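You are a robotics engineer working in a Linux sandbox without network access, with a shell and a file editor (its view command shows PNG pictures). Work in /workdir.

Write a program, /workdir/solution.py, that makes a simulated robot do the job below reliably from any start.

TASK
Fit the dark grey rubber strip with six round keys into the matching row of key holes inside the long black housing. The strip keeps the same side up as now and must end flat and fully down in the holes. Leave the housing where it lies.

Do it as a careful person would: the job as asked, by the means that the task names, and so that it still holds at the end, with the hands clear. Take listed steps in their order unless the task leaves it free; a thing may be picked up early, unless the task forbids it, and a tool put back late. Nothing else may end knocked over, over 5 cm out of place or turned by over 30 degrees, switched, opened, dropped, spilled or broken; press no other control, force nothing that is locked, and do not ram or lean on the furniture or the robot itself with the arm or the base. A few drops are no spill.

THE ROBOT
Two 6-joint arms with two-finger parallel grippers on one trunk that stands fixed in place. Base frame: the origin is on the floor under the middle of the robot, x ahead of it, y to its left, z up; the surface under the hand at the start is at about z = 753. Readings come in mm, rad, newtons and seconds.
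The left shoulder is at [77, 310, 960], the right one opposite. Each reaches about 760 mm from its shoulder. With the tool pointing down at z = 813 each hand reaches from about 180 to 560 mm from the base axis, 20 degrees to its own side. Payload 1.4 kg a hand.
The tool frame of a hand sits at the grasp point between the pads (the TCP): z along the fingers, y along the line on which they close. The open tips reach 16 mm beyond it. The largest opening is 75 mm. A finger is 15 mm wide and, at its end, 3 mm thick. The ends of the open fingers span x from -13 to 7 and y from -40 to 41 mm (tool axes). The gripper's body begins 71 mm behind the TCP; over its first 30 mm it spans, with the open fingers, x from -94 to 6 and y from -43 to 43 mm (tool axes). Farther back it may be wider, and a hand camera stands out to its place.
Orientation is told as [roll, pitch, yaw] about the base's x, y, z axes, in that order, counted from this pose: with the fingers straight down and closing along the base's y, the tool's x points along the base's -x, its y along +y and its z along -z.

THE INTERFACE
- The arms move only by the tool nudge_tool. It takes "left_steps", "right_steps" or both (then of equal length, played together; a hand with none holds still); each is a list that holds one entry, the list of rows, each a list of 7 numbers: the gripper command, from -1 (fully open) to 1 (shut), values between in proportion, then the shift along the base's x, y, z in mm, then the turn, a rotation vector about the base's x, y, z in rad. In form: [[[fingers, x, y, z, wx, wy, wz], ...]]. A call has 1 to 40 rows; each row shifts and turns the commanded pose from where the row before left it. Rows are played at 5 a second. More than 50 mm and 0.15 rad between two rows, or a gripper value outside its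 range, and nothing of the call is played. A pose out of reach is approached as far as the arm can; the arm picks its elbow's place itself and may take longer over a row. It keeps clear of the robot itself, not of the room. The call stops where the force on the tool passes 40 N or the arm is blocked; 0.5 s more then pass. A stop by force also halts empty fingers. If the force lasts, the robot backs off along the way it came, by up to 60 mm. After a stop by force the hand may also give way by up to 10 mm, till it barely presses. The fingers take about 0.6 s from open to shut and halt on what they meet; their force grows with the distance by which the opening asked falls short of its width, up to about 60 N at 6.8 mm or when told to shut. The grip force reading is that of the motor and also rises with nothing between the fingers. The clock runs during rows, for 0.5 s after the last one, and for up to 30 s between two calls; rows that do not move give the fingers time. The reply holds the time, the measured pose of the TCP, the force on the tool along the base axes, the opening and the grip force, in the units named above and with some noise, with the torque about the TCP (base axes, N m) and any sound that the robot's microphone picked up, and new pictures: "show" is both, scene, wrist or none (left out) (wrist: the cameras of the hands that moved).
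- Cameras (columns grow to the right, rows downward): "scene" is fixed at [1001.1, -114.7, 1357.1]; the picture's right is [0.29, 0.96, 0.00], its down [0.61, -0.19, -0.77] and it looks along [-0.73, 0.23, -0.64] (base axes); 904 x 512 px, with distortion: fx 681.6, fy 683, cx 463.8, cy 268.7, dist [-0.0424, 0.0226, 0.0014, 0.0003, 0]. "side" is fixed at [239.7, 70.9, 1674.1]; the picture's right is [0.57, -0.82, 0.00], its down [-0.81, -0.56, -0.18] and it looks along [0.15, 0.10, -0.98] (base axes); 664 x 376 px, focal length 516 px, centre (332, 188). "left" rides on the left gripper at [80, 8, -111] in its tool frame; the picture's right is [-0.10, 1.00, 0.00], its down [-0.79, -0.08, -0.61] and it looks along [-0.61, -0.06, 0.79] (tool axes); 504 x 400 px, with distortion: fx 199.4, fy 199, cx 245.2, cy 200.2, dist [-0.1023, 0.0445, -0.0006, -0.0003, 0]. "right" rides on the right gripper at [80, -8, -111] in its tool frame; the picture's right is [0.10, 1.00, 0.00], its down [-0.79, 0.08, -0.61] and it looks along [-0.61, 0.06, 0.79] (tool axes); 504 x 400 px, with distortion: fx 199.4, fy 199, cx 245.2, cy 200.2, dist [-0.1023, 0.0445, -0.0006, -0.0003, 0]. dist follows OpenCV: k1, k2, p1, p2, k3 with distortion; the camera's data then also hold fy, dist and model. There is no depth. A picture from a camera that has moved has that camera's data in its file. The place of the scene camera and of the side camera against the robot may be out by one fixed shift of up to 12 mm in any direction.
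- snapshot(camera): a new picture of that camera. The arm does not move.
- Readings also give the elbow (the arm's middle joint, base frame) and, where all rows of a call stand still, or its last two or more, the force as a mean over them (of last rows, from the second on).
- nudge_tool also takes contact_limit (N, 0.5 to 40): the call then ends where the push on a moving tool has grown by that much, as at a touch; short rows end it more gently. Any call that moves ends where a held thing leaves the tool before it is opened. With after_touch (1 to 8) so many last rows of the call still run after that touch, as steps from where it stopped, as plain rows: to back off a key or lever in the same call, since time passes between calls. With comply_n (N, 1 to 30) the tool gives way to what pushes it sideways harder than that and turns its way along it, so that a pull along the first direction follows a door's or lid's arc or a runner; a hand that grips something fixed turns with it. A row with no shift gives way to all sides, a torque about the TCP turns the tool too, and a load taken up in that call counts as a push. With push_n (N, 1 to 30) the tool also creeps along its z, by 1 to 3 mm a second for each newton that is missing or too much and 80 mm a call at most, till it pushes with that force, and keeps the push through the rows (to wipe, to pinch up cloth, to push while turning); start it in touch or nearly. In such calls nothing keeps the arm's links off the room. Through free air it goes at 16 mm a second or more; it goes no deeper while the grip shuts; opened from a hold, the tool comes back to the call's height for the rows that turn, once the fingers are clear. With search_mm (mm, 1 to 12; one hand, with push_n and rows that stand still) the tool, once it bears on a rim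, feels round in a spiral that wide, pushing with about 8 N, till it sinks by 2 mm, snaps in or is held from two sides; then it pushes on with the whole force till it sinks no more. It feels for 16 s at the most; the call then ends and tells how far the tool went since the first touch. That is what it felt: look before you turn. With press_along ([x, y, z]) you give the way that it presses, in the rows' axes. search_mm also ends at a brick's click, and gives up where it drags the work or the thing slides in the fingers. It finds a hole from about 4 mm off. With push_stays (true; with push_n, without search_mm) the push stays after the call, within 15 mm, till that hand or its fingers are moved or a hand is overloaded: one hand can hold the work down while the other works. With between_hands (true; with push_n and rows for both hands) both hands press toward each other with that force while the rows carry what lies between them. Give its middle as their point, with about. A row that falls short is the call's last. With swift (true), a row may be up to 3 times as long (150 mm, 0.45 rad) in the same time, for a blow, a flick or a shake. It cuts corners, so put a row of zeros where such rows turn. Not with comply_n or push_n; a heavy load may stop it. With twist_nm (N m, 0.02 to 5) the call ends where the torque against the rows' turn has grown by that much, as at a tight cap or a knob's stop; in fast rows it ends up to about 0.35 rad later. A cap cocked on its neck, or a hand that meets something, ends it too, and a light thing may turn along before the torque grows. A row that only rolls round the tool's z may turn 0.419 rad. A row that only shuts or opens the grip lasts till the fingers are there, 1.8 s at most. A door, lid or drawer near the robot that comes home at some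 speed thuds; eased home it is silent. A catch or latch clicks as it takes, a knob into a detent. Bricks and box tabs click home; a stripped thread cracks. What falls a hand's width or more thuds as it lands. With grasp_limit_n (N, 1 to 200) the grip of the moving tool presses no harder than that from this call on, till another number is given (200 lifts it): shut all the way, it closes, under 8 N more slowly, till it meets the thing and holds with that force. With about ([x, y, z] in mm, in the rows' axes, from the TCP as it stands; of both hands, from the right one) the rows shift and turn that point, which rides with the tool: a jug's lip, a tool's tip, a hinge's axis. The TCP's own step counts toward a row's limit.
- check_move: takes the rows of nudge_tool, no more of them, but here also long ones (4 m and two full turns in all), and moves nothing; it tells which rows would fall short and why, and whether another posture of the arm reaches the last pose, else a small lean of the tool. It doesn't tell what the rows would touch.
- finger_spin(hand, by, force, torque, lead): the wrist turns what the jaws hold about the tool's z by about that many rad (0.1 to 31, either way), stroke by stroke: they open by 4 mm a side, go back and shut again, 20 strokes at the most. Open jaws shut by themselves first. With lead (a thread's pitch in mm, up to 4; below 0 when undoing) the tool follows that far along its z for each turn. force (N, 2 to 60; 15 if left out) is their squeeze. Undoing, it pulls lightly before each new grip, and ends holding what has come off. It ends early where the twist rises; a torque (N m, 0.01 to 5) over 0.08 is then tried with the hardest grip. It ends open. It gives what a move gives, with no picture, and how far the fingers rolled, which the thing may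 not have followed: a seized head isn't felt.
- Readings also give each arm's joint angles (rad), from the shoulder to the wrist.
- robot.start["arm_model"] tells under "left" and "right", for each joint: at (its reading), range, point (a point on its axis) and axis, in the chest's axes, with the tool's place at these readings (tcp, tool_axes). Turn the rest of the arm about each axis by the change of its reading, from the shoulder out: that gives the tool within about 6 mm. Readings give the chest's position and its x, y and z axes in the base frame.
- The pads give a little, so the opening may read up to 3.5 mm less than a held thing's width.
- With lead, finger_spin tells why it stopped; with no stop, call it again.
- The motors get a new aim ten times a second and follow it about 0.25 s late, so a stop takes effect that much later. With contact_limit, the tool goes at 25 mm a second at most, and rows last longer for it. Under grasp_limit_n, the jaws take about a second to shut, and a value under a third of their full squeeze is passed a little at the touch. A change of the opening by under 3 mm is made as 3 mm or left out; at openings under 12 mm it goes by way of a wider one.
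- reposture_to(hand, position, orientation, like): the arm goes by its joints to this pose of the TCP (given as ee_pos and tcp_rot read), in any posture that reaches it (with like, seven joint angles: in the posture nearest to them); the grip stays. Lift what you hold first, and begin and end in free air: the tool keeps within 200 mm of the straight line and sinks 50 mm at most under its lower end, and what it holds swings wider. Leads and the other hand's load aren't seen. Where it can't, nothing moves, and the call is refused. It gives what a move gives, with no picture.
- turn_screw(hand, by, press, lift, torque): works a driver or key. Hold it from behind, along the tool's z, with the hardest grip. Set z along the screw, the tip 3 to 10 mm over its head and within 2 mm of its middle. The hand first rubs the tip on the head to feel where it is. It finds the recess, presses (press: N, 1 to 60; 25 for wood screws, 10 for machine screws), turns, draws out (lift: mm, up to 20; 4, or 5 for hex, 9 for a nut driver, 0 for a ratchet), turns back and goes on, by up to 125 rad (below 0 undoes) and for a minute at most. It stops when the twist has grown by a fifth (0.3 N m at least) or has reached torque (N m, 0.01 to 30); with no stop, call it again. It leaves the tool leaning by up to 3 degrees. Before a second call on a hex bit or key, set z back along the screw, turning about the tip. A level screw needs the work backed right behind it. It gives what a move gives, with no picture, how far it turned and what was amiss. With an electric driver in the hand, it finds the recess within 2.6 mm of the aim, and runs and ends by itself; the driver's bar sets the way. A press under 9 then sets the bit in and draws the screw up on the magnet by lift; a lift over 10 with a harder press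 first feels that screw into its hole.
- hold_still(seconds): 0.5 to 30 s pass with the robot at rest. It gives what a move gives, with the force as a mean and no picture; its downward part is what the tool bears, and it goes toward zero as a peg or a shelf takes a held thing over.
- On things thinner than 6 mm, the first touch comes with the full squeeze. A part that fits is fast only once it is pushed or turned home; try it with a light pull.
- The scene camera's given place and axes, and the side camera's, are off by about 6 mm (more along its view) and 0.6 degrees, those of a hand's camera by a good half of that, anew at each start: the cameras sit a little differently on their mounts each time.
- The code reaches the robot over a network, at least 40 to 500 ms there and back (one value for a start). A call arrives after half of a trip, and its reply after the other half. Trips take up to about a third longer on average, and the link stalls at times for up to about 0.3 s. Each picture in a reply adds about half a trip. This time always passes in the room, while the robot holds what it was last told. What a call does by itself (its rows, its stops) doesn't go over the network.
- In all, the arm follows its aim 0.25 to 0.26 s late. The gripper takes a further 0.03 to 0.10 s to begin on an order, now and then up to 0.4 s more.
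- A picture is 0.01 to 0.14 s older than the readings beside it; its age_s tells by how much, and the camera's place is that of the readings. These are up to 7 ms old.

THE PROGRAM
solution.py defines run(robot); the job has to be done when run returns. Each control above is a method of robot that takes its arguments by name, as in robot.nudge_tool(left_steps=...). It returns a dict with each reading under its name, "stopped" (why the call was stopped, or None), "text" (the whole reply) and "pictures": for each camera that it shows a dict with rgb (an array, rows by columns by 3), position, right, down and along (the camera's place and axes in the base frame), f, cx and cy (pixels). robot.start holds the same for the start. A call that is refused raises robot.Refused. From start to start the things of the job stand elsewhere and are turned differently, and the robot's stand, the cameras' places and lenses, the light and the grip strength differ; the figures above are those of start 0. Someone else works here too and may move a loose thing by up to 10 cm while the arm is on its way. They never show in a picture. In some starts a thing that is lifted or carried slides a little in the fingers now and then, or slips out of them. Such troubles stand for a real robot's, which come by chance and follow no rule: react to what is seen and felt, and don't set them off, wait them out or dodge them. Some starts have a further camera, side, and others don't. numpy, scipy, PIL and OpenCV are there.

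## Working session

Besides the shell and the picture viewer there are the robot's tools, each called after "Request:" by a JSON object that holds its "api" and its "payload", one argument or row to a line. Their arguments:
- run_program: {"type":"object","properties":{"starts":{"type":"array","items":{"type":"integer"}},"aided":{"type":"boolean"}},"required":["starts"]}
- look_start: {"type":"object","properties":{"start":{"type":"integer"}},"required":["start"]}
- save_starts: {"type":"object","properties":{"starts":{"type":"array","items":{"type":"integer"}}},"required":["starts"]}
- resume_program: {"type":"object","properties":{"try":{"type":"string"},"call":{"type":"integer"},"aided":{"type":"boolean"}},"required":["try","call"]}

Start 0 reads:
time_s: 0.0
left_ee_pos: [267.7, 451.6, 972.0]
left_tcp_rot: [0.011, 0.005, 0.0]
left_force: [-0.8, 0.2, -0.2]
left_torque: [0.02, -0.02, -0.01]
left_opening: 75.1
left_gripper_force: 0.1
left_joint angles: [-0.538, 0.08, 0.0, 1.773, 1.286, 1.581, -0.536]
left_elbow: [95.9, 321.0, 1223.0]
right_ee_pos: [352.5, -176.1, 947.4]
right_tcp_rot: [0.009, 0.0, 0.002]
right_force: [0.1, -0.1, 0.8]
right_torque: [-0.01, 0.02, 0.03]
right_opening: 75.1
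right_gripper_force: 0.1
right_joint angles: [0.349, 0.333, 0.0, 1.564, 1.241, 1.562, 0.347]
right_elbow: [159.8, -264.1, 1209.1]
chest position: [0.0, 0.0, 960.1]
chest axes: [[1.0, -0.0002, 0.0], [0.0002, 1.0, 0.0], [0.0, 0.0, 1.0]]
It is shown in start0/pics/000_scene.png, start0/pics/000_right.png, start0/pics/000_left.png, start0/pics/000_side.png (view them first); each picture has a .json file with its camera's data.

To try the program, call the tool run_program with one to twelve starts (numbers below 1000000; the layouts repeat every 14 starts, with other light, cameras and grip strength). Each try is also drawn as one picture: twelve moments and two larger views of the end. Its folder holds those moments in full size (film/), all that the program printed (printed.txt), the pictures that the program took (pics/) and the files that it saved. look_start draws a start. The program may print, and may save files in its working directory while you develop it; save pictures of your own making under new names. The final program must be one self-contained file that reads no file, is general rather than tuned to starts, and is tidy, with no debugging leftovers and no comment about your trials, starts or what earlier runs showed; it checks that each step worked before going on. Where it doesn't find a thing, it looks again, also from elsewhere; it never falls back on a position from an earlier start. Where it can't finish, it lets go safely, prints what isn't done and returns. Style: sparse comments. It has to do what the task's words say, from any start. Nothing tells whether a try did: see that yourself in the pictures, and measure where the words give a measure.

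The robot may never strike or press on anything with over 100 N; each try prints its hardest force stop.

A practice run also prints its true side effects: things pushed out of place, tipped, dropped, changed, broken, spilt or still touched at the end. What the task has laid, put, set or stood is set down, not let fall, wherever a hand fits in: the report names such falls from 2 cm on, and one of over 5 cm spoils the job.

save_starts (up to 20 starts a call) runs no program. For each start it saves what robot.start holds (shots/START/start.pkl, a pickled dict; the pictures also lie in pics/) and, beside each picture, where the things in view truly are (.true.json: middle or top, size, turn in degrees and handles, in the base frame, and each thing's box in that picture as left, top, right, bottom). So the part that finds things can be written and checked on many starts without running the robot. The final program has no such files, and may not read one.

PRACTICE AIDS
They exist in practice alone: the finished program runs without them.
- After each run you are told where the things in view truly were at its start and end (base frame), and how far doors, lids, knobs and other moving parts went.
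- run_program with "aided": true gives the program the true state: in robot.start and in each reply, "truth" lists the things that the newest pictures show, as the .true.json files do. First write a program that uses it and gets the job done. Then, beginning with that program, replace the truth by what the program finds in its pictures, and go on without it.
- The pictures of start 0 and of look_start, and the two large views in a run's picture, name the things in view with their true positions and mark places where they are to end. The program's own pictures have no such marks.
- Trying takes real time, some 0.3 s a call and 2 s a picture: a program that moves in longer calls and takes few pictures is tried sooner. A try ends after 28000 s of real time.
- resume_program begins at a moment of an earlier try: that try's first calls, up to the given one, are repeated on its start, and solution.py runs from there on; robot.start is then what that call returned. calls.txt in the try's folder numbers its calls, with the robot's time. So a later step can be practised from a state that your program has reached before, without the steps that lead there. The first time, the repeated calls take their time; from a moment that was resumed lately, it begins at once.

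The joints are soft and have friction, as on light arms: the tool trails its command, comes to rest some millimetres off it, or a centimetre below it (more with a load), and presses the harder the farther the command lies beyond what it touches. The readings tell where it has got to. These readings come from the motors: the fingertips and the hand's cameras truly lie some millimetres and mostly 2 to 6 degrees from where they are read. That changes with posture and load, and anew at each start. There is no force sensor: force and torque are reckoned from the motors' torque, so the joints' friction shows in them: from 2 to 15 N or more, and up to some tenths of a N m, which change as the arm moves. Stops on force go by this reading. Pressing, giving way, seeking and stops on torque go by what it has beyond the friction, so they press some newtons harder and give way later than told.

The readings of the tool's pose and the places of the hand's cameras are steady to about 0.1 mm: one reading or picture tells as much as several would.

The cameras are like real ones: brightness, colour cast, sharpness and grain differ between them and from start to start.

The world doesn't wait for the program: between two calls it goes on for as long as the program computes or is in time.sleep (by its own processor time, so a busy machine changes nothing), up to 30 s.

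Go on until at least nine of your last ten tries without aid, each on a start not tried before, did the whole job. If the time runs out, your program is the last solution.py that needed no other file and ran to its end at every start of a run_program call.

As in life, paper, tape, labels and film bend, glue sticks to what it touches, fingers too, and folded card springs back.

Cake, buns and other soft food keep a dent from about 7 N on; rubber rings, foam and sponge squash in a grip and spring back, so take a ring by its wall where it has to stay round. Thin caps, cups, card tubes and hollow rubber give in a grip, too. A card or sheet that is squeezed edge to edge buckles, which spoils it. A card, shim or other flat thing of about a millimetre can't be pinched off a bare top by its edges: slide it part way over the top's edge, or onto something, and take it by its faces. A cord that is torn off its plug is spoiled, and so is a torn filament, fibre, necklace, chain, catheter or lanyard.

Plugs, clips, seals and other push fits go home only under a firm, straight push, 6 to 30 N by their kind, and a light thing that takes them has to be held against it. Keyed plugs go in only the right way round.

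```bash
cd /workdir; ls -laR . | head -60; cat start0/pics/*.json; nproc; free -g; python3 -c "import cv2, scipy, numpy, sys; print(cv2.__version__, scipy.__version__, numpy.__version__, sys.version)"; pip list 2>/dev/null
```

```text
.:
total 16
drwxr-xr-x  4 agent agent 4096 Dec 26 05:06 .
drwxr-xr-x 22 root  root  4096 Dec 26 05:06 ..
drwxr-xr-x  2 agent agent 4096 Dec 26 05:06 pics
drwxr-xr-x  3 agent agent 4096 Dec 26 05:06 start0

./pics:
total 8
drwxr-xr-x 2 agent agent 4096 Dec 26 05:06 .
drwxr-xr-x 4 agent agent 4096 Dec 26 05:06 ..

./start0:
total 12
drwxr-xr-x 3 agent agent 4096 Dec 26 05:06 .
drwxr-xr-x 4 agent agent 4096 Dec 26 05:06 ..
drwxr-xr-x 2 agent agent 4096 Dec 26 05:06 pics

./start0/pics:
total 1484
drwxr-xr-x 2 agent agent   4096 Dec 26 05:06 .
drwxr-xr-x 3 agent agent   4096 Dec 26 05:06 ..
-rw-r--r-- 1 agent agent    277 Jan  1  1970 000_left.json
-rw-r--r-- 1 agent agent 286432 Jan  1  1970 000_left.png
-rw-r--r-- 1 agent agent    276 Jan  1  1970 000_right.json
-rw-r--r-- 1 agent agent 301478 Jan  1  1970 000_right.png
-rw-r--r-- 1 agent agent    275 Jan  1  1970 000_scene.json
-rw-r--r-- 1 agent agent 549218 Jan  1  1970 000_scene.png
-rw-r--r-- 1 agent agent    193 Jan  1  1970 000_side.json
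-rw-r--r-- 1 agent agent 349783 Jan  1  1970 000_side.png
{"position": [188.3, 458.2, 1083.8], "right": [0.0984, 0.9951, 0.0103], "down": [0.7898, -0.0843, 0.6077], "along": [0.6056, -0.0516, -0.7942], "f": 199.4, "cx": 245.2, "cy": 200.2, "fy": 199.0, "dist": [-0.1023, 0.0445, -0.0006, -0.0003, 0], "model": "radial", "age_s": 0.037}{"position": [272.5, -185.2, 1058.0], "right": [-0.098, 0.9951, 0.0087], "down": [0.7869, 0.0721, 0.6128], "along": [0.6092, 0.0669, -0.7901], "f": 199.4, "cx": 245.2, "cy": 200.2, "fy": 199.0, "dist": [-0.1023, 0.0445, -0.0006, -0.0003, 0], "model": "radial", "age_s": 0.042}{"position": [1001.1, -114.7, 1357.1], "right": [0.2941, 0.9558, 0.0], "down": [0.6128, -0.1886, -0.7674], "along": [-0.7334, 0.2257, -0.6412], "f": 681.6, "cx": 463.8, "cy": 268.7, "fy": 683.0, "dist": [-0.0424, 0.0226, 0.0014, 0.0003, 0], "model": "radial", "age_s": 0.042}{"position": [239.7, 70.9, 1674.1], "right": [0.5707, -0.8211, 0.0], "down": [-0.8079, -0.5615, -0.179], "along": [0.147, 0.1022, -0.9838], "f": 516.5, "cx": 332.0, "cy": 188.0, "age_s": 0.023}2
               total        used        free      shared  buff/cache   available
Mem:               3           0           3           0           0           3
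Swap:              0           0           0
4.12.0 1.16.1 2.3.5 3.13.15 (main, Aug  5 2026, 12:25:43) [GCC 15.3.0]
```

View /workdir/start0/pics/000_scene.png

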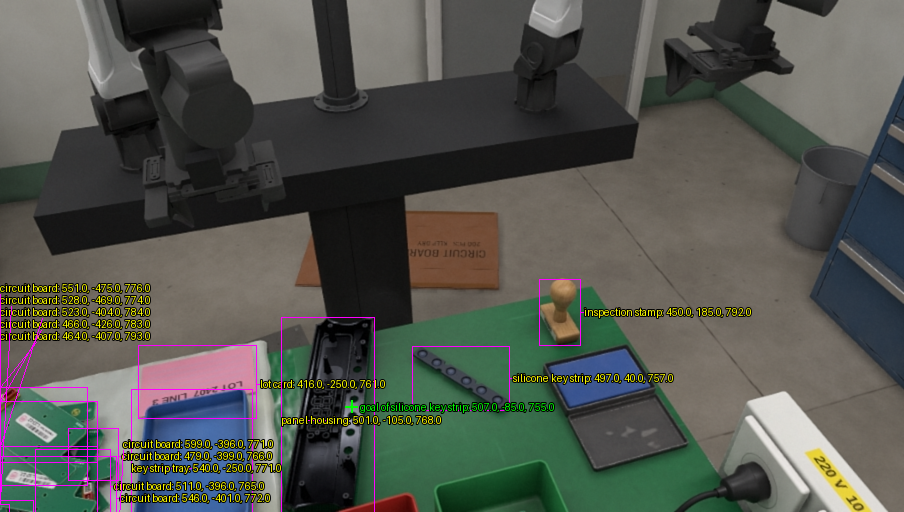

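View /workdir/start0/pics/000_right.png

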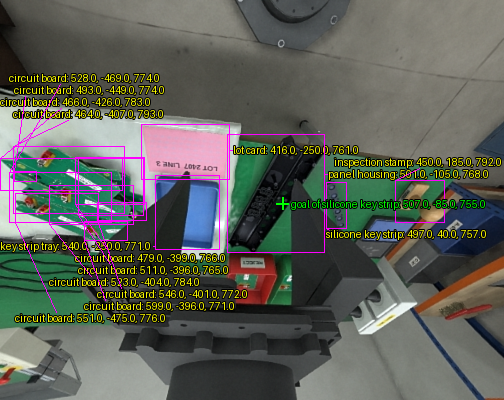

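View /workdir/start0/pics/000_left.png

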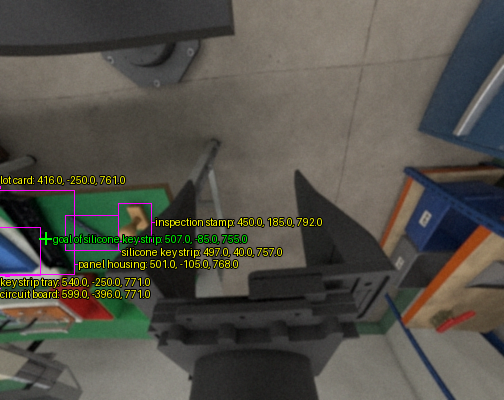

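View /workdir/start0/pics/000_side.png

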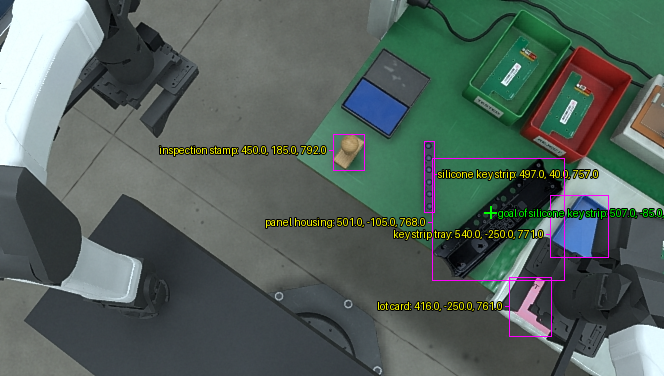

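Request:
{"api": "save_starts", "payload": {
  "starts": [0,1,2,3,4,5,6,7,8,9,10,11,12,13,14,15,16,17,18,19]
}}

```text
shots/0: start.pkl, pics/000_scene.true.json, pics/000_right.true.json, pics/000_left.true.json, pics/000_side.true.json
shots/1: start.pkl, pics/000_scene.true.json, pics/000_right.true.json, pics/000_left.true.json, pics/000_side.true.json
shots/2: start.pkl, pics/000_scene.true.json, pics/000_right.true.json, pics/000_left.true.json, pics/000_side.true.json
shots/3: start.pkl, pics/000_scene.true.json, pics/000_right.true.json, pics/000_left.true.json, pics/000_side.true.json
shots/4: start.pkl, pics/000_scene.true.json, pics/000_right.true.json, pics/000_left.true.json, pics/000_side.true.json
shots/5: start.pkl, pics/000_scene.true.json, pics/000_right.true.json, pics/000_left.true.json, pics/000_side.true.json
shots/6: start.pkl, pics/000_scene.true.json, pics/000_right.true.json, pics/000_left.true.json, pics/000_side.true.json
shots/7: start.pkl, pics/000_scene.true.json, pics/000_right.true.json, pics/000_left.true.json, pics/000_side.true.json
shots/8: start.pkl, pics/000_scene.true.json, pics/000_right.true.json, pics/000_left.true.json, pics/000_side.true.json
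shots/9: start.pkl, pics/000_scene.true.json, pics/000_right.true.json, pics/000_left.true.json, pics/000_side.true.json
shots/10: start.pkl, pics/000_scene.true.json, pics/000_right.true.json, pics/000_left.true.json, pics/000_side.true.json
shots/11: start.pkl, pics/000_scene.true.json, pics/000_right.true.json, pics/000_left.true.json, pics/000_side.true.json
shots/12: start.pkl, pics/000_scene.true.json, pics/000_right.true.json, pics/000_left.true.json, pics/000_side.true.json
shots/13: start.pkl, pics/000_scene.true.json, pics/000_right.true.json, pics/000_left.true.json, pics/000_side.true.json
shots/14: start.pkl, pics/000_scene.true.json, pics/000_right.true.json, pics/000_left.true.json, pics/000_side.true.json
shots/15: start.pkl, pics/000_scene.true.json, pics/000_right.true.json, pics/000_left.true.json, pics/000_side.true.json
shots/16: start.pkl, pics/000_scene.true.json, pics/000_right.true.json, pics/000_left.true.json, pics/000_side.true.json
shots/17: start.pkl, pics/000_scene.true.json, pics/000_right.true.json, pics/000_left.true.json, pics/000_side.true.json
shots/18: start.pkl, pics/000_scene.true.json, pics/000_right.true.json, pics/000_left.true.json, pics/000_side.true.json
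shots/19: start.pkl, pics/000_scene.true.json, pics/000_right.true.json, pics/000_left.true.json, pics/000_side.true.json
```

```bash
cd /workdir; ls shots/0 shots/0/pics; cat shots/0/pics/000_scene.true.json; echo; python3 -c "
import pickle
d=pickle.load(open('shots/0/start.pkl','rb'))
for k,v in d.items():
    if k=='pictures':
        for c,p in v.items(): print(c,{a:(b if a!='rgb' else b.shape) for a,b in p.items()})
    else: print(k,repr(v))
"
```

```text
shots/0:
pics
start.pkl

shots/0/pics:
000_left.json
000_left.png
000_left.true.json
000_right.json
000_right.png
000_right.true.json
000_scene.json
000_scene.png
000_scene.true.json
000_side.json
000_side.png
000_side.true.json
{"time_s": 0.0, "things": [{"name": "silicone key strip", "centre": [497.0, 40.0, 757.0], "size": [131.0, 16.0, 9.0], "yaw": 34.0, "tilt": 0, "foot_top_z": [753.0, 762.0], "box": [412, 346, 509, 410]}, {"name": "key holes", "top": [507.0, -85.0, 755.0], "size": [133.0, 18.0], "yaw": -15.0}, {"name": "lot card", "centre": [416.0, -250.0, 761.0], "size": [127.0, 76.0, 2.0], "yaw": -90.0, "tilt": 0, "foot_top_z": [760.0, 762.0], "box": [138, 345, 256, 418]}, {"name": "panel housing", "centre": [501.0, -105.0, 768.0], "size": [264.0, 70.0, 30.0], "yaw": -15.0, "tilt": 0, "foot_top_z": [753.0, 783.0], "box": [281, 317, 374, 523]}, {"name": "key strip tray", "centre": [540.0, -250.0, 771.0], "size": [105.0, 160.0, 22.0], "yaw": -92.0, "tilt": 0, "foot_top_z": [760.0, 782.0], "box": [131, 389, 252, 543]}, {"name": "circuit board", "centre": [464.0, -407.0, 793.0], "size": [148.0, 59.0, 11.0], "yaw": -135.0, "tilt": 7, "foot_top_z": [778.0, 808.0], "box": [-14, 387, 87, 485]}, {"name": "circuit board", "centre": [479.0, -399.0, 766.0], "size": [148.0, 59.0, 11.0], "yaw": -105.0, "tilt": 5, "foot_top_z":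 [758.0, 773.0], "box": [68, 428, 118, 480]}, {"name": "circuit board", "centre": [466.0, -426.0, 783.0], "size": [148.0, 59.0, 11.0], "yaw": -93.0, "tilt": 166, "foot_top_z": [767.0, 800.0], "box": [-14, 401, 97, 462]}, {"name": "circuit board", "centre": [511.0, -396.0, 765.0], "size": [148.0, 59.0, 11.0], "yaw": -149.0, "tilt": 173, "foot_top_z": [750.0, 780.0], "box": [35, 449, 110, 523]}, {"name": "circuit board", "centre": [523.0, -404.0, 784.0], "size": [148.0, 59.0, 11.0], "yaw": -115.0, "tilt": 6, "foot_top_z": [771.0, 798.0], "box": [-13, 446, 97, 523]}, {"name": "circuit board", "centre": [546.0, -401.0, 772.0], "size": [148.0, 59.0, 11.0], "yaw": 94.0, "tilt": 12, "foot_top_z": [758.0, 785.0], "box": [-2, 456, 116, 536]}, {"name": "circuit board", "centre": [493.0, -449.0, 774.0], "size": [148.0, 59.0, 11.0], "yaw": -126.0, "tilt": 10, "foot_top_z": [761.0, 787.0]}, {"name": "inspection stamp", "centre": [450.0, 185.0, 792.0], "size": [62.0, 32.0, 78.0], "yaw": 0.0, "tilt": 0, "foot_top_z": [753.0, 831.0], "handles": [[450.0, 185.0, 814.0]], "box": [539, 279, 580, 345]}, {"name": "circuit board", "centre": [599.0, -396.0, 771.0], "size": [148.0, 59.0, 11.0], "yaw": -84.0, "tilt": 10, "foot_top_z": [758.0, 785.0], "box": [-13, 518, 119, 541]}, {"name": "circuit board", "centre": [528.0, -469.0, 774.0], "size": [148.0, 59.0, 11.0], "yaw": -139.0, "tilt": 164, "foot_top_z": [749.0, 799.0], "box": [-11, 500, 33, 534]}, {"name": "circuit board", "centre": [551.0, -475.0, 776.0], "size": [148.0, 59.0, 11.0], "yaw": -115.0, "tilt": 15, "foot_top_z": [758.0, 795.0], "box": [-13, 504, 9, 539]}]}
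stopped None
text 'time_s: 0.0\nleft_ee_pos: [267.7, 451.6, 972.0]\nleft_tcp_rot: [0.011, 0.005, 0.0]\nleft_force: [-0.8, 0.2, -0.2]\nleft_torque: [0.02, -0.02, -0.01]\nleft_opening: 75.1\nleft_gripper_force: 0.1\nleft_joint angles: [-0.538, 0.08, 0.0, 1.773, 1.286, 1.581, -0.536]\nleft_elbow: [95.9, 321.0, 1223.0]\nright_ee_pos: [352.5, -176.1, 947.4]\nright_tcp_rot: [0.009, 0.0, 0.002]\nright_force: [0.1, -0.1, 0.8]\nright_torque: [-0.01, 0.02, 0.03]\nright_opening: 75.1\nright_gripper_force: 0.1\nright_joint angles: [0.349, 0.333, 0.0, 1.564, 1.241, 1.562, 0.347]\nright_elbow: [159.8, -264.1, 1209.1]\nchest position: [0.0, 0.0, 960.1]\nchest axes: [[1.0, -0.0002, 0.0], [0.0002, 1.0, 0.0], [0.0, 0.0, 1.0]]'
time_s 0.0
left_ee_pos [267.7, 451.6, 972.0]
left_tcp_rot [0.011, 0.005, 0.0]
left_force [-0.8, 0.2, -0.2]
left_torque [0.02, -0.02, -0.01]
left_opening 75.1
left_gripper_force 0.1
left_joint angles [-0.538, 0.08, 0.0, 1.773, 1.286, 1.581, -0.536]
left_elbow [95.9, 321.0, 1223.0]
right_ee_pos [352.5, -176.1, 947.4]
right_tcp_rot [0.009, 0.0, 0.002]
right_force [0.1, -0.1, 0.8]
right_torque [-0.01, 0.02, 0.03]
right_opening 75.1
right_gripper_force 0.1
right_joint angles [0.349, 0.333, 0.0, 1.564, 1.241, 1.562, 0.347]
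right_elbow [159.8, -264.1, 1209.1]
chest position [0.0, 0.0, 960.1]
chest axes [[1.0, -0.0002, 0.0], [0.0002, 1.0, 0.0], [0.0, 0.0, 1.0]]
scene {'position': array([1001.1, -114.7, 1357.1]), 'right': array([0.2941, 0.9558, 0.    ]), 'down': array([ 0.6128, -0.1886, -0.7674]), 'along': array([-0.7334,  0.2257, -0.6412]), 'f': 681.6, 'cx': 463.8, 'cy': 268.7, 'fy': 683.0, 'dist': array([-0.0424,  0.0226,  0.0014,  0.0003,  0.    ]), 'model': 'radial', 'age_s': 0.042, 'rgb': (512, 904, 3)}
right {'position': array([ 272.5, -185.2, 1058. ]), 'right': array([-0.098 ,  0.9951,  0.0087]), 'down': array([0.7869, 0.0721, 0.6128]), 'along': array([ 0.6092,  0.0669, -0.7901]), 'f': 199.4, 'cx': 245.2, 'cy': 200.2, 'fy': 199.0, 'dist': array([-0.1023,  0.0445, -0.0006, -0.0003,  0.    ]), 'model': 'radial', 'age_s': 0.042, 'rgb': (400, 504, 3)}
left {'position': array([ 188.3,  458.2, 1083.8]), 'right': array([0.0984, 0.9951, 0.0103]), 'down': array([ 0.7898, -0.0843,  0.6077]), 'along': array([ 0.6056, -0.0516, -0.7942]), 'f': 199.4, 'cx': 245.2, 'cy': 200.2, 'fy': 199.0, 'dist': array([-0.1023,  0.0445, -0.0006, -0.0003,  0.    ]), 'model': 'radial', 'age_s': 0.037, 'rgb': (400, 504, 3)}
side {'position': array([ 239.7,   70.9, 1674.1]), 'right': array([ 0.5707, -0.8211,  0.    ]), 'down': array([-0.8079, -0.5615, -0.179 ]), 'along': array([ 0.147 ,  0.1022, -0.9838]), 'f': 516.5, 'cx': 332.0, 'cy': 188.0, 'age_s': 0.023, 'rgb': (376, 664, 3)}
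arm_model {'left': {'at': [-0.53686, 0.08098, 0.0, 1.7736, 1.28578, 1.58214, -0.53651], 'range': [[-2.58309, 3.01942], [-1.53589, 2.05949], [0.0, 0.0], [0.03491, 3.05433], [-1.53589, 1.53589], [0.03491, 3.10669], [-2.05949, 2.05949]], 'point': [[60.0, 300.0, -40.9], [77.2, 310.2, 0.0], [77.2, 310.2, 0.0], [95.6, 321.1, 263.1], [312.1, 450.0, 252.1], [346.1, 470.3, 178.2], [312.0, 450.4, 142.8]], 'axis': [[0.0, 0.0, -1.0], [-0.5114, 0.8593, 0.0], [0.0, 0.0, 0.0], [-0.5114, 0.8593, 0.0], [-0.5114, 0.8593, 0.0], [0.8593, 0.5114, 0.0011], [0.0048, -0.0103, 0.9999]], 'slides': [False, False, False, False, False, False, False], 'tcp': [267.4, 451.8, 12.0], 'tool_axes': [[-1.0, -0.0004, 0.0048], [-0.0003, 0.9999, 0.0103], [-0.0048, 0.0103, -0.9999]]}, 'right': {'at': [0.34959, 0.33388, 0.0, 1.56329, 1.24145, 1.56277, 0.34784], 'range': [[-2.58309, 3.01942], [-1.53589, 2.05949], [0.0, 0.0], [0.03491, 3.05433], [-1.53589, 1.53589], [0.03491, 3.10669], [-2.05949, 2.05949]], 'point': [[60.0, -300.0, -40.9], [78.8, -293.1, 0.0], [78.8, -293.1, 0.0], [160.1, -263.5, 249.4], [396.2, -177.4, 227.7], [433.5, -163.9, 153.8], [396.4, -177.1, 118.4]], 'axis': [[0.0, 0.0, 1.0], [-0.3425, 0.9395, 0.0], [0.0, 0.0, 0.0], [-0.3425, 0.9395, 0.0], [-0.3425, 0.9395, 0.0], [-0.9395, -0.3425, -0.0029], [0.0, 0.0085, -1.0]], 'slides': [False, False, False, False, False, False, False], 'tcp': [352.4, -176.1, -12.6], 'tool_axes': [[-1.0, -0.0018, 0.0], [-0.0018, 1.0, 0.0085], [0.0, 0.0085, -1.0]]}}
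```

```bash
cd /workdir; python3 -c "
import pickle,json,glob,os
for s in range(20):
    d=pickle.load(open(f'shots/{s}/start.pkl','rb'))
    T={}
    for f in glob.glob(f'shots/{s}/pics/*.true.json'):
        for t in json.load(open(f))['things']: T.setdefault(t['name'],t)
    print(s,[c for c in ['scene','side'] if c in d], d['left_ee_pos'],d['right_ee_pos'],d['chest position'], d['scene']['position'], d['scene']['rgb'].shape, d['left']['rgb'].shape, d['left']['f'])
    for n in ['silicone key strip','key holes','panel housing']:
        t=T.get(n); print('    ',n,{k:v for k,v in t.items() if k not in('name','box')} if t else None)
    print('    ',[ (n,t.get('centre')) for n,t in T.items() if n not in ['silicone key strip','key holes','panel housing']])
"
python3 -c "
import cv2,numpy as np
ims=[cv2.resize(cv2.imread(f'shots/{s}/pics/000_scene.png'),(904,512)) for s in range(14)]
for k in range(0,14,4):
    g=ims[k:k+4]
    while len(g)<4: g.append(g[0]*0)
    cv2.imwrite(f'/tmp/m{k//4}.png',np.vstack([np.hstack(g[:2]),np.hstack(g[2:])]))
"
```

```text
Traceback (most recent call last):
  File "<string>", line 8, in <module>
    print(s,[c for c in ['scene','side'] if c in d], d['left_ee_pos'],d['right_ee_pos'],d['chest position'], d['scene']['position'], d['scene']['rgb'].shape, d['left']['rgb'].shape, d['left']['f'])
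                                                                                                             ~^^^^^^^^^
KeyError: 'scene'
```

View /tmp/m0.png

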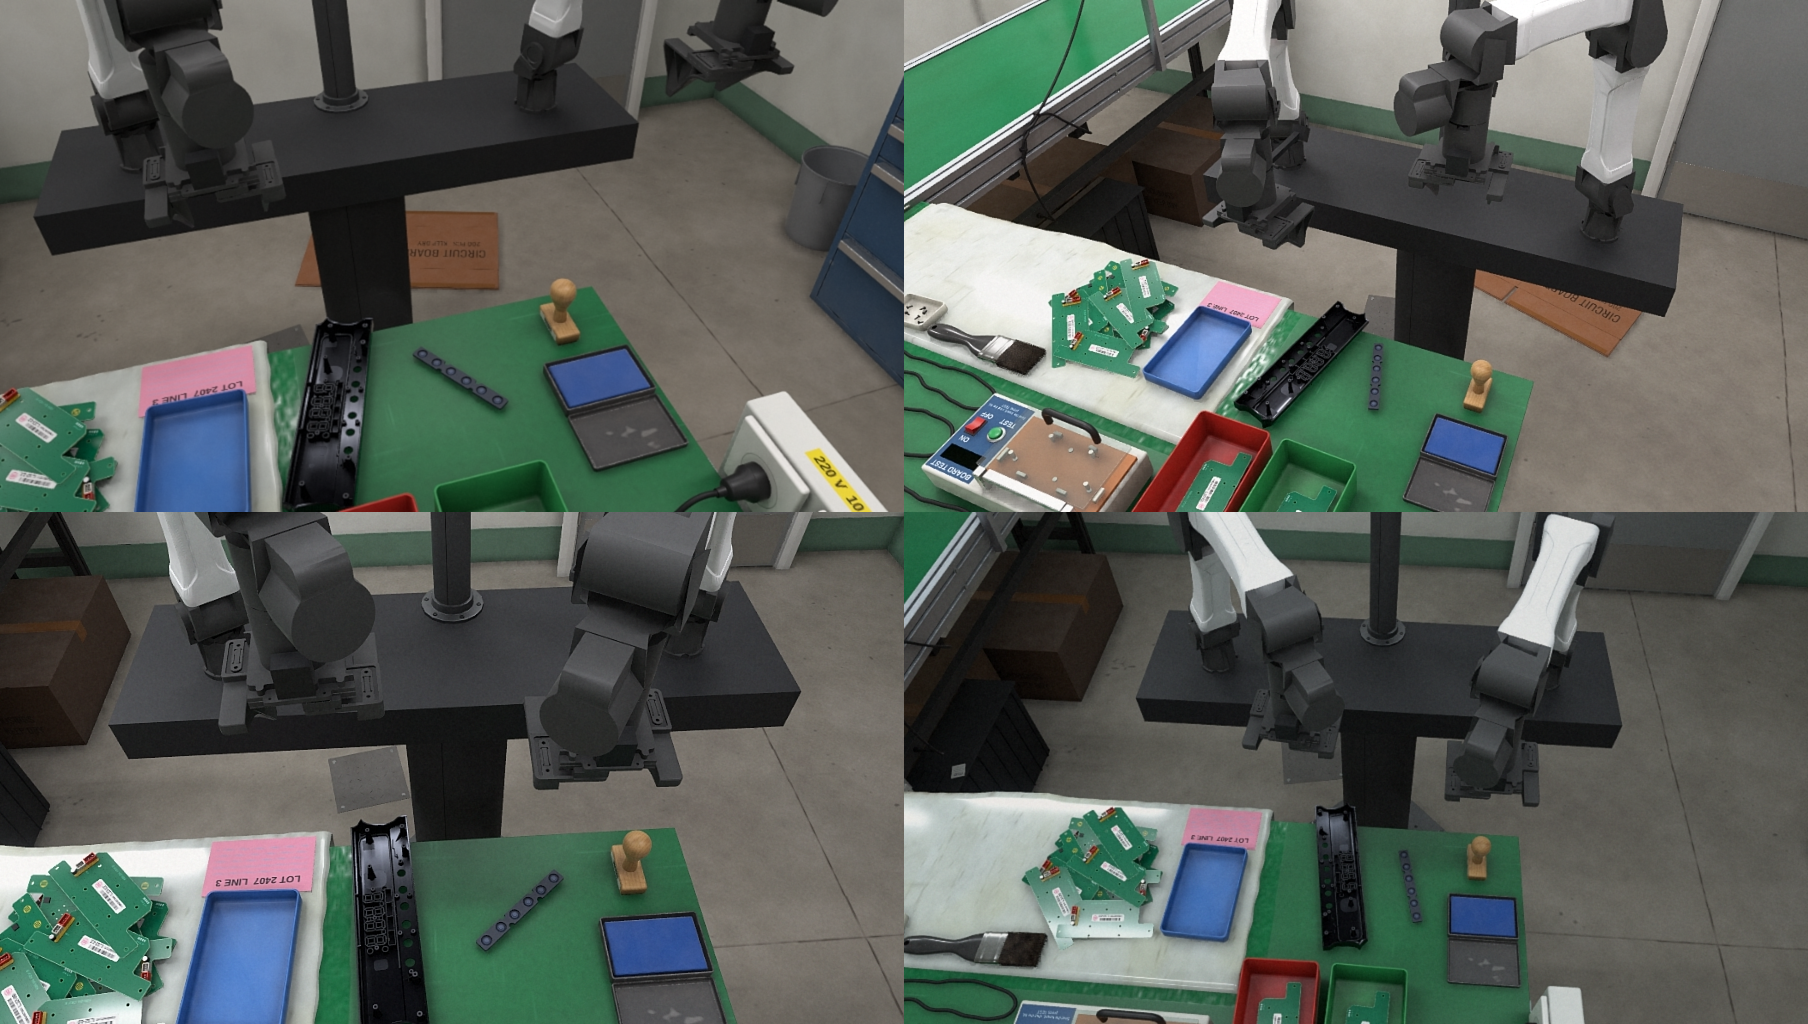

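View /tmp/m1.png

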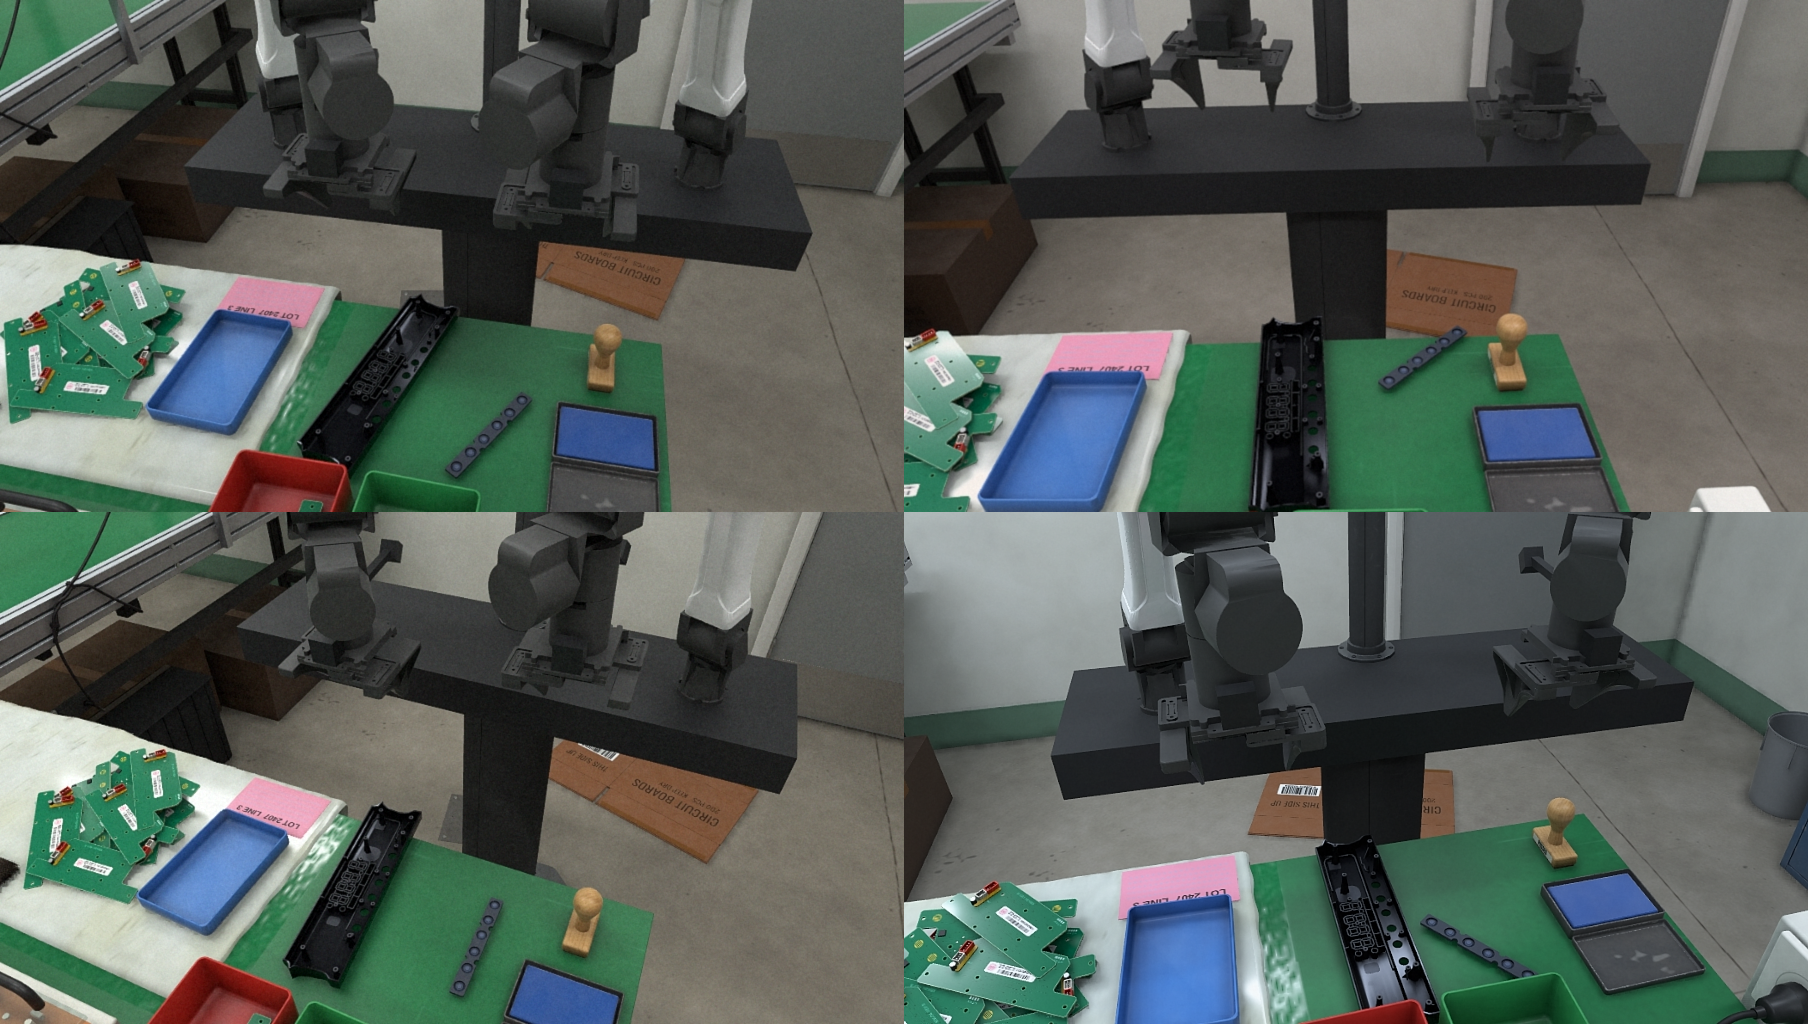

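```bash
cd /workdir; python3 -c "
import pickle,json,glob,os
for s in range(20):
    d=pickle.load(open(f'shots/{s}/start.pkl','rb'))
    P=d['pictures']
    T={}
    for f in glob.glob(f'shots/{s}/pics/*.true.json'):
        for t in json.load(open(f))['things']: T.setdefault(t['name'],t)
    print(s,[c for c in ['scene','side'] if c in P], d['left_ee_pos'],d['right_ee_pos'],d['chest position'], P['scene']['position'], P['left']['rgb'].shape, P['left']['f'])
    print('    ',end='')
    for n in ['silicone key strip','key holes','panel housing']:
        t=T.get(n); print(n[:5],t.get('centre',t.get('top')),t['size'],t['yaw'],end=' | ')
    print()
"
python3 -c "
import cv2,numpy as np
im=cv2.imread('shots/2/pics/000_scene.png')[290:512,330:600]
im=(255*(im/255.)**0.6).astype(np.uint8)
cv2.imwrite('/tmp/z.png',cv2.resize(im,None,fx=5,fy=5,interpolation=cv2.INTER_CUBIC))
"
```

```text
0 ['scene', 'side'] [267.7, 451.6, 972.0] [352.5, -176.1, 947.4] [0.0, 0.0, 960.1] [1001.1 -114.7 1357.1] (400, 504, 3) 199.4
    silic [497.0, 40.0, 757.0] [131.0, 16.0, 9.0] 34.0 | key h [507.0, -85.0, 755.0] [133.0, 18.0] -15.0 | panel [501.0, -105.0, 768.0] [264.0, 70.0, 30.0] -15.0 | 
1 ['scene', 'side'] [253.6, 97.7, 1019.6] [360.1, -157.2, 947.4] [-0.1, 0.1, 960.0] [1066.4  270.8 1592.6] (400, 504, 3) 199.4
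    silic [423.0, 28.0, 757.0] [131.0, 16.0, 9.0] 18.0 | key h [435.0, -105.0, 755.0] [133.0, 18.0] 167.0 | panel [440.0, -84.0, 768.0] [264.0, 70.0, 30.0] 167.0 | 
2 ['scene', 'side'] [314.9, 106.1, 947.5] [298.8, -145.5, 1009.8] [0.1, 0.1, 960.0] [ 744.8  -33.2 1427.3] (400, 504, 3) 199.4
    silic [392.0, 53.0, 757.0] [131.0, 16.0, 9.0] -49.0 | key h [392.0, -78.0, 755.0] [133.0, 18.0] 4.0 | panel [394.0, -99.0, 768.0] [264.0, 70.0, 30.0] 4.0 | 
3 ['scene', 'side'] [354.3, 175.8, 947.3] [316.2, -103.2, 978.5] [0.1, 0.1, 960.0] [ 977.4   48.9 1749.6] (400, 504, 3) 199.4
    silic [449.0, 76.0, 757.0] [131.0, 16.0, 9.0] -167.0 | key h [441.0, -61.0, 755.0] [133.0, 18.0] -171.0 | panel [437.0, -40.0, 768.0] [264.0, 70.0, 30.0] -171.0 | 
4 ['scene', 'side'] [312.6, 115.8, 947.6] [317.8, -103.5, 947.1] [-0.0, 0.1, 959.8] [ 864.6  111.4 1334.4] (400, 504, 3) 199.4
    silic [462.0, 70.0, 757.0] [131.0, 16.0, 9.0] 150.0 | key h [414.0, -43.0, 755.0] [133.0, 18.0] -14.0 | panel [409.0, -63.0, 768.0] [264.0, 70.0, 30.0] -14.0 | 
5 ['scene', 'side'] [340.8, 202.5, 968.1] [255.3, -93.6, 998.9] [-0.1, -0.1, 960.1] [ 982.5   28.5 1265.4] (400, 504, 3) 199.4
    silic [428.0, 99.0, 757.0] [131.0, 16.0, 9.0] 132.0 | key h [499.0, -22.0, 755.0] [133.0, 18.0] 2.0 | panel [500.0, -43.0, 768.0] [264.0, 70.0, 30.0] 2.0 | 
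6 ['scene', 'side'] [293.6, 158.7, 977.2] [325.1, -70.8, 947.4] [0.1, -0.1, 959.9] [ 879.2  256.7 1358.7] (400, 504, 3) 199.4
    silic [511.0, 132.0, 757.0] [131.0, 16.0, 9.0] 0.0 | key h [489.0, -9.0, 755.0] [133.0, 18.0] 5.0 | panel [491.0, -30.0, 768.0] [264.0, 70.0, 30.0] 5.0 | 
7 ['scene', 'side'] [318.2, 104.1, 947.4] [370.3, -217.9, 946.7] [0.1, -0.1, 959.8] [ 900.4 -221.6 1275.5] (400, 504, 3) 199.4
    silic [477.0, -11.0, 757.0] [131.0, 16.0, 9.0] -142.0 | key h [420.0, -88.0, 755.0] [133.0, 18.0] 0.0 | panel [420.0, -109.0, 768.0] [264.0, 70.0, 30.0] 0.0 | 
8 ['scene', 'side'] [309.5, 122.9, 947.4] [361.0, -156.4, 947.1] [0.0, -0.1, 960.1] [ 727.5 -134.7 1470.6] (400, 504, 3) 199.4
    silic [471.0, 68.0, 757.0] [131.0, 16.0, 9.0] 28.0 | key h [433.0, -50.0, 755.0] [133.0, 18.0] 9.0 | panel [436.0, -71.0, 768.0] [264.0, 70.0, 30.0] 9.0 | 
9 ['scene', 'side'] [313.3, 110.5, 950.3] [341.4, -195.6, 946.7] [0.1, 0.0, 960.0] [ 861.1  161.3 1252.2] (400, 504, 3) 199.4
    silic [417.0, 6.0, 757.0] [131.0, 16.0, 9.0] -23.0 | key h [413.0, -82.0, 755.0] [133.0, 18.0] -8.0 | panel [410.0, -103.0, 768.0] [264.0, 70.0, 30.0] -8.0 | 
10 ['scene', 'side'] [352.4, 178.5, 947.0] [325.7, -77.6, 947.6] [-0.0, -0.0, 960.0] [ 870.3  275.6 1333.1] (400, 504, 3) 199.4
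    silic [473.0, 105.0, 757.0] [131.0, 16.0, 9.0] -121.0 | key h [487.0, 2.0, 755.0] [133.0, 18.0] 6.0 | panel [489.0, -19.0, 768.0] [264.0, 70.0, 30.0] 6.0 | 
11 ['scene', 'side'] [351.1, 258.3, 990.2] [263.4, -72.5, 978.8] [0.1, -0.1, 960.1] [ 883.9   63.4 1300. ] (400, 504, 3) 199.4
    silic [343.0, 102.0, 757.0] [131.0, 16.0, 9.0] 25.0 | key h [420.0, 12.0, 755.0] [133.0, 18.0] 0.0 | panel [420.0, -9.0, 768.0] [264.0, 70.0, 30.0] 0.0 | 
12 ['scene', 'side'] [338.5, 508.2, 948.7] [350.2, -181.8, 947.6] [0.1, -0.1, 960.1] [ 174.7  604.4 1571.4] (400, 504, 3) 199.4
    silic [473.0, 63.0, 757.0] [131.0, 16.0, 9.0] -147.0 | key h [493.0, -117.0, 755.0] [133.0, 18.0] 163.0 | panel [499.0, -97.0, 768.0] [264.0, 70.0, 30.0] 163.0 | 
13 ['scene', 'side'] [283.5, 177.1, 992.1] [269.2, -46.1, 947.0] [0.0, 0.0, 960.0] [ 572.9 -448.9 1302.2] (400, 504, 3) 199.4
    silic [329.0, 129.0, 757.0] [131.0, 16.0, 9.0] 134.0 | key h [405.0, -16.0, 755.0] [133.0, 18.0] -177.0 | panel [404.0, 5.0, 768.0] [264.0, 70.0, 30.0] -177.0 | 
14 ['scene', 'side'] [315.0, 108.1, 973.4] [285.8, -170.2, 1017.1] [-0.0, -0.1, 960.1] [ 958.4   89.2 1305.7] (400, 504, 3) 199.4
    silic [497.0, 40.0, 757.0] [131.0, 16.0, 9.0] 34.0 | key h [507.0, -85.0, 755.0] [133.0, 18.0] -15.0 | panel [501.0, -105.0, 768.0] [264.0, 70.0, 30.0] -15.0 | 
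15 ['scene', 'side'] [322.5, 89.9, 947.5] [298.0, -148.4, 997.1] [0.2, 0.0, 960.1] [ 940.6   27.5 1243. ] (400, 504, 3) 199.4
    silic [423.0, 28.0, 757.0] [131.0, 16.0, 9.0] 18.0 | key h [435.0, -105.0, 755.0] [133.0, 18.0] 167.0 | panel [440.0, -84.0, 768.0] [264.0, 70.0, 30.0] 167.0 | 
16 ['scene', 'side'] [253.0, 98.1, 1018.8] [308.2, -123.9, 979.5] [-0.1, -0.1, 960.0] [ 801.3 -175.9 1343.9] (400, 504, 3) 199.4
    silic [392.0, 53.0, 757.0] [131.0, 16.0, 9.0] -49.0 | key h [392.0, -78.0, 755.0] [133.0, 18.0] 4.0 | panel [394.0, -99.0, 768.0] [264.0, 70.0, 30.0] 4.0 | 
17 ['scene', 'side'] [259.8, 465.5, 973.3] [255.8, -91.7, 1003.3] [-0.0, -0.0, 960.0] [1014.5   72.6 1324.4] (400, 504, 3) 199.4
    silic [449.0, 76.0, 757.0] [131.0, 16.0, 9.0] -167.0 | key h [441.0, -61.0, 755.0] [133.0, 18.0] -171.0 | panel [437.0, -40.0, 768.0] [264.0, 70.0, 30.0] -171.0 | 
18 ['scene', 'side'] [343.0, 198.0, 968.1] [300.5, -144.1, 977.0] [0.0, -0.1, 959.7] [ 831.2  252.  1326.3] (400, 504, 3) 199.4
    silic [462.0, 70.0, 757.0] [131.0, 16.0, 9.0] 150.0 | key h [414.0, -43.0, 755.0] [133.0, 18.0] -14.0 | panel [409.0, -63.0, 768.0] [264.0, 70.0, 30.0] -14.0 | 
19 ['scene', 'side'] [330.9, 217.0, 947.2] [319.0, -94.6, 947.3] [0.0, -0.1, 959.9] [ 983.1   96.  1268. ] (400, 504, 3) 199.4
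    silic [428.0, 99.0, 757.0] [131.0, 16.0, 9.0] 132.0 | key h [499.0, -22.0, 755.0] [133.0, 18.0] 3.0 | panel [500.0, -43.0, 768.0] [264.0, 70.0, 30.0] 3.0 | 
```

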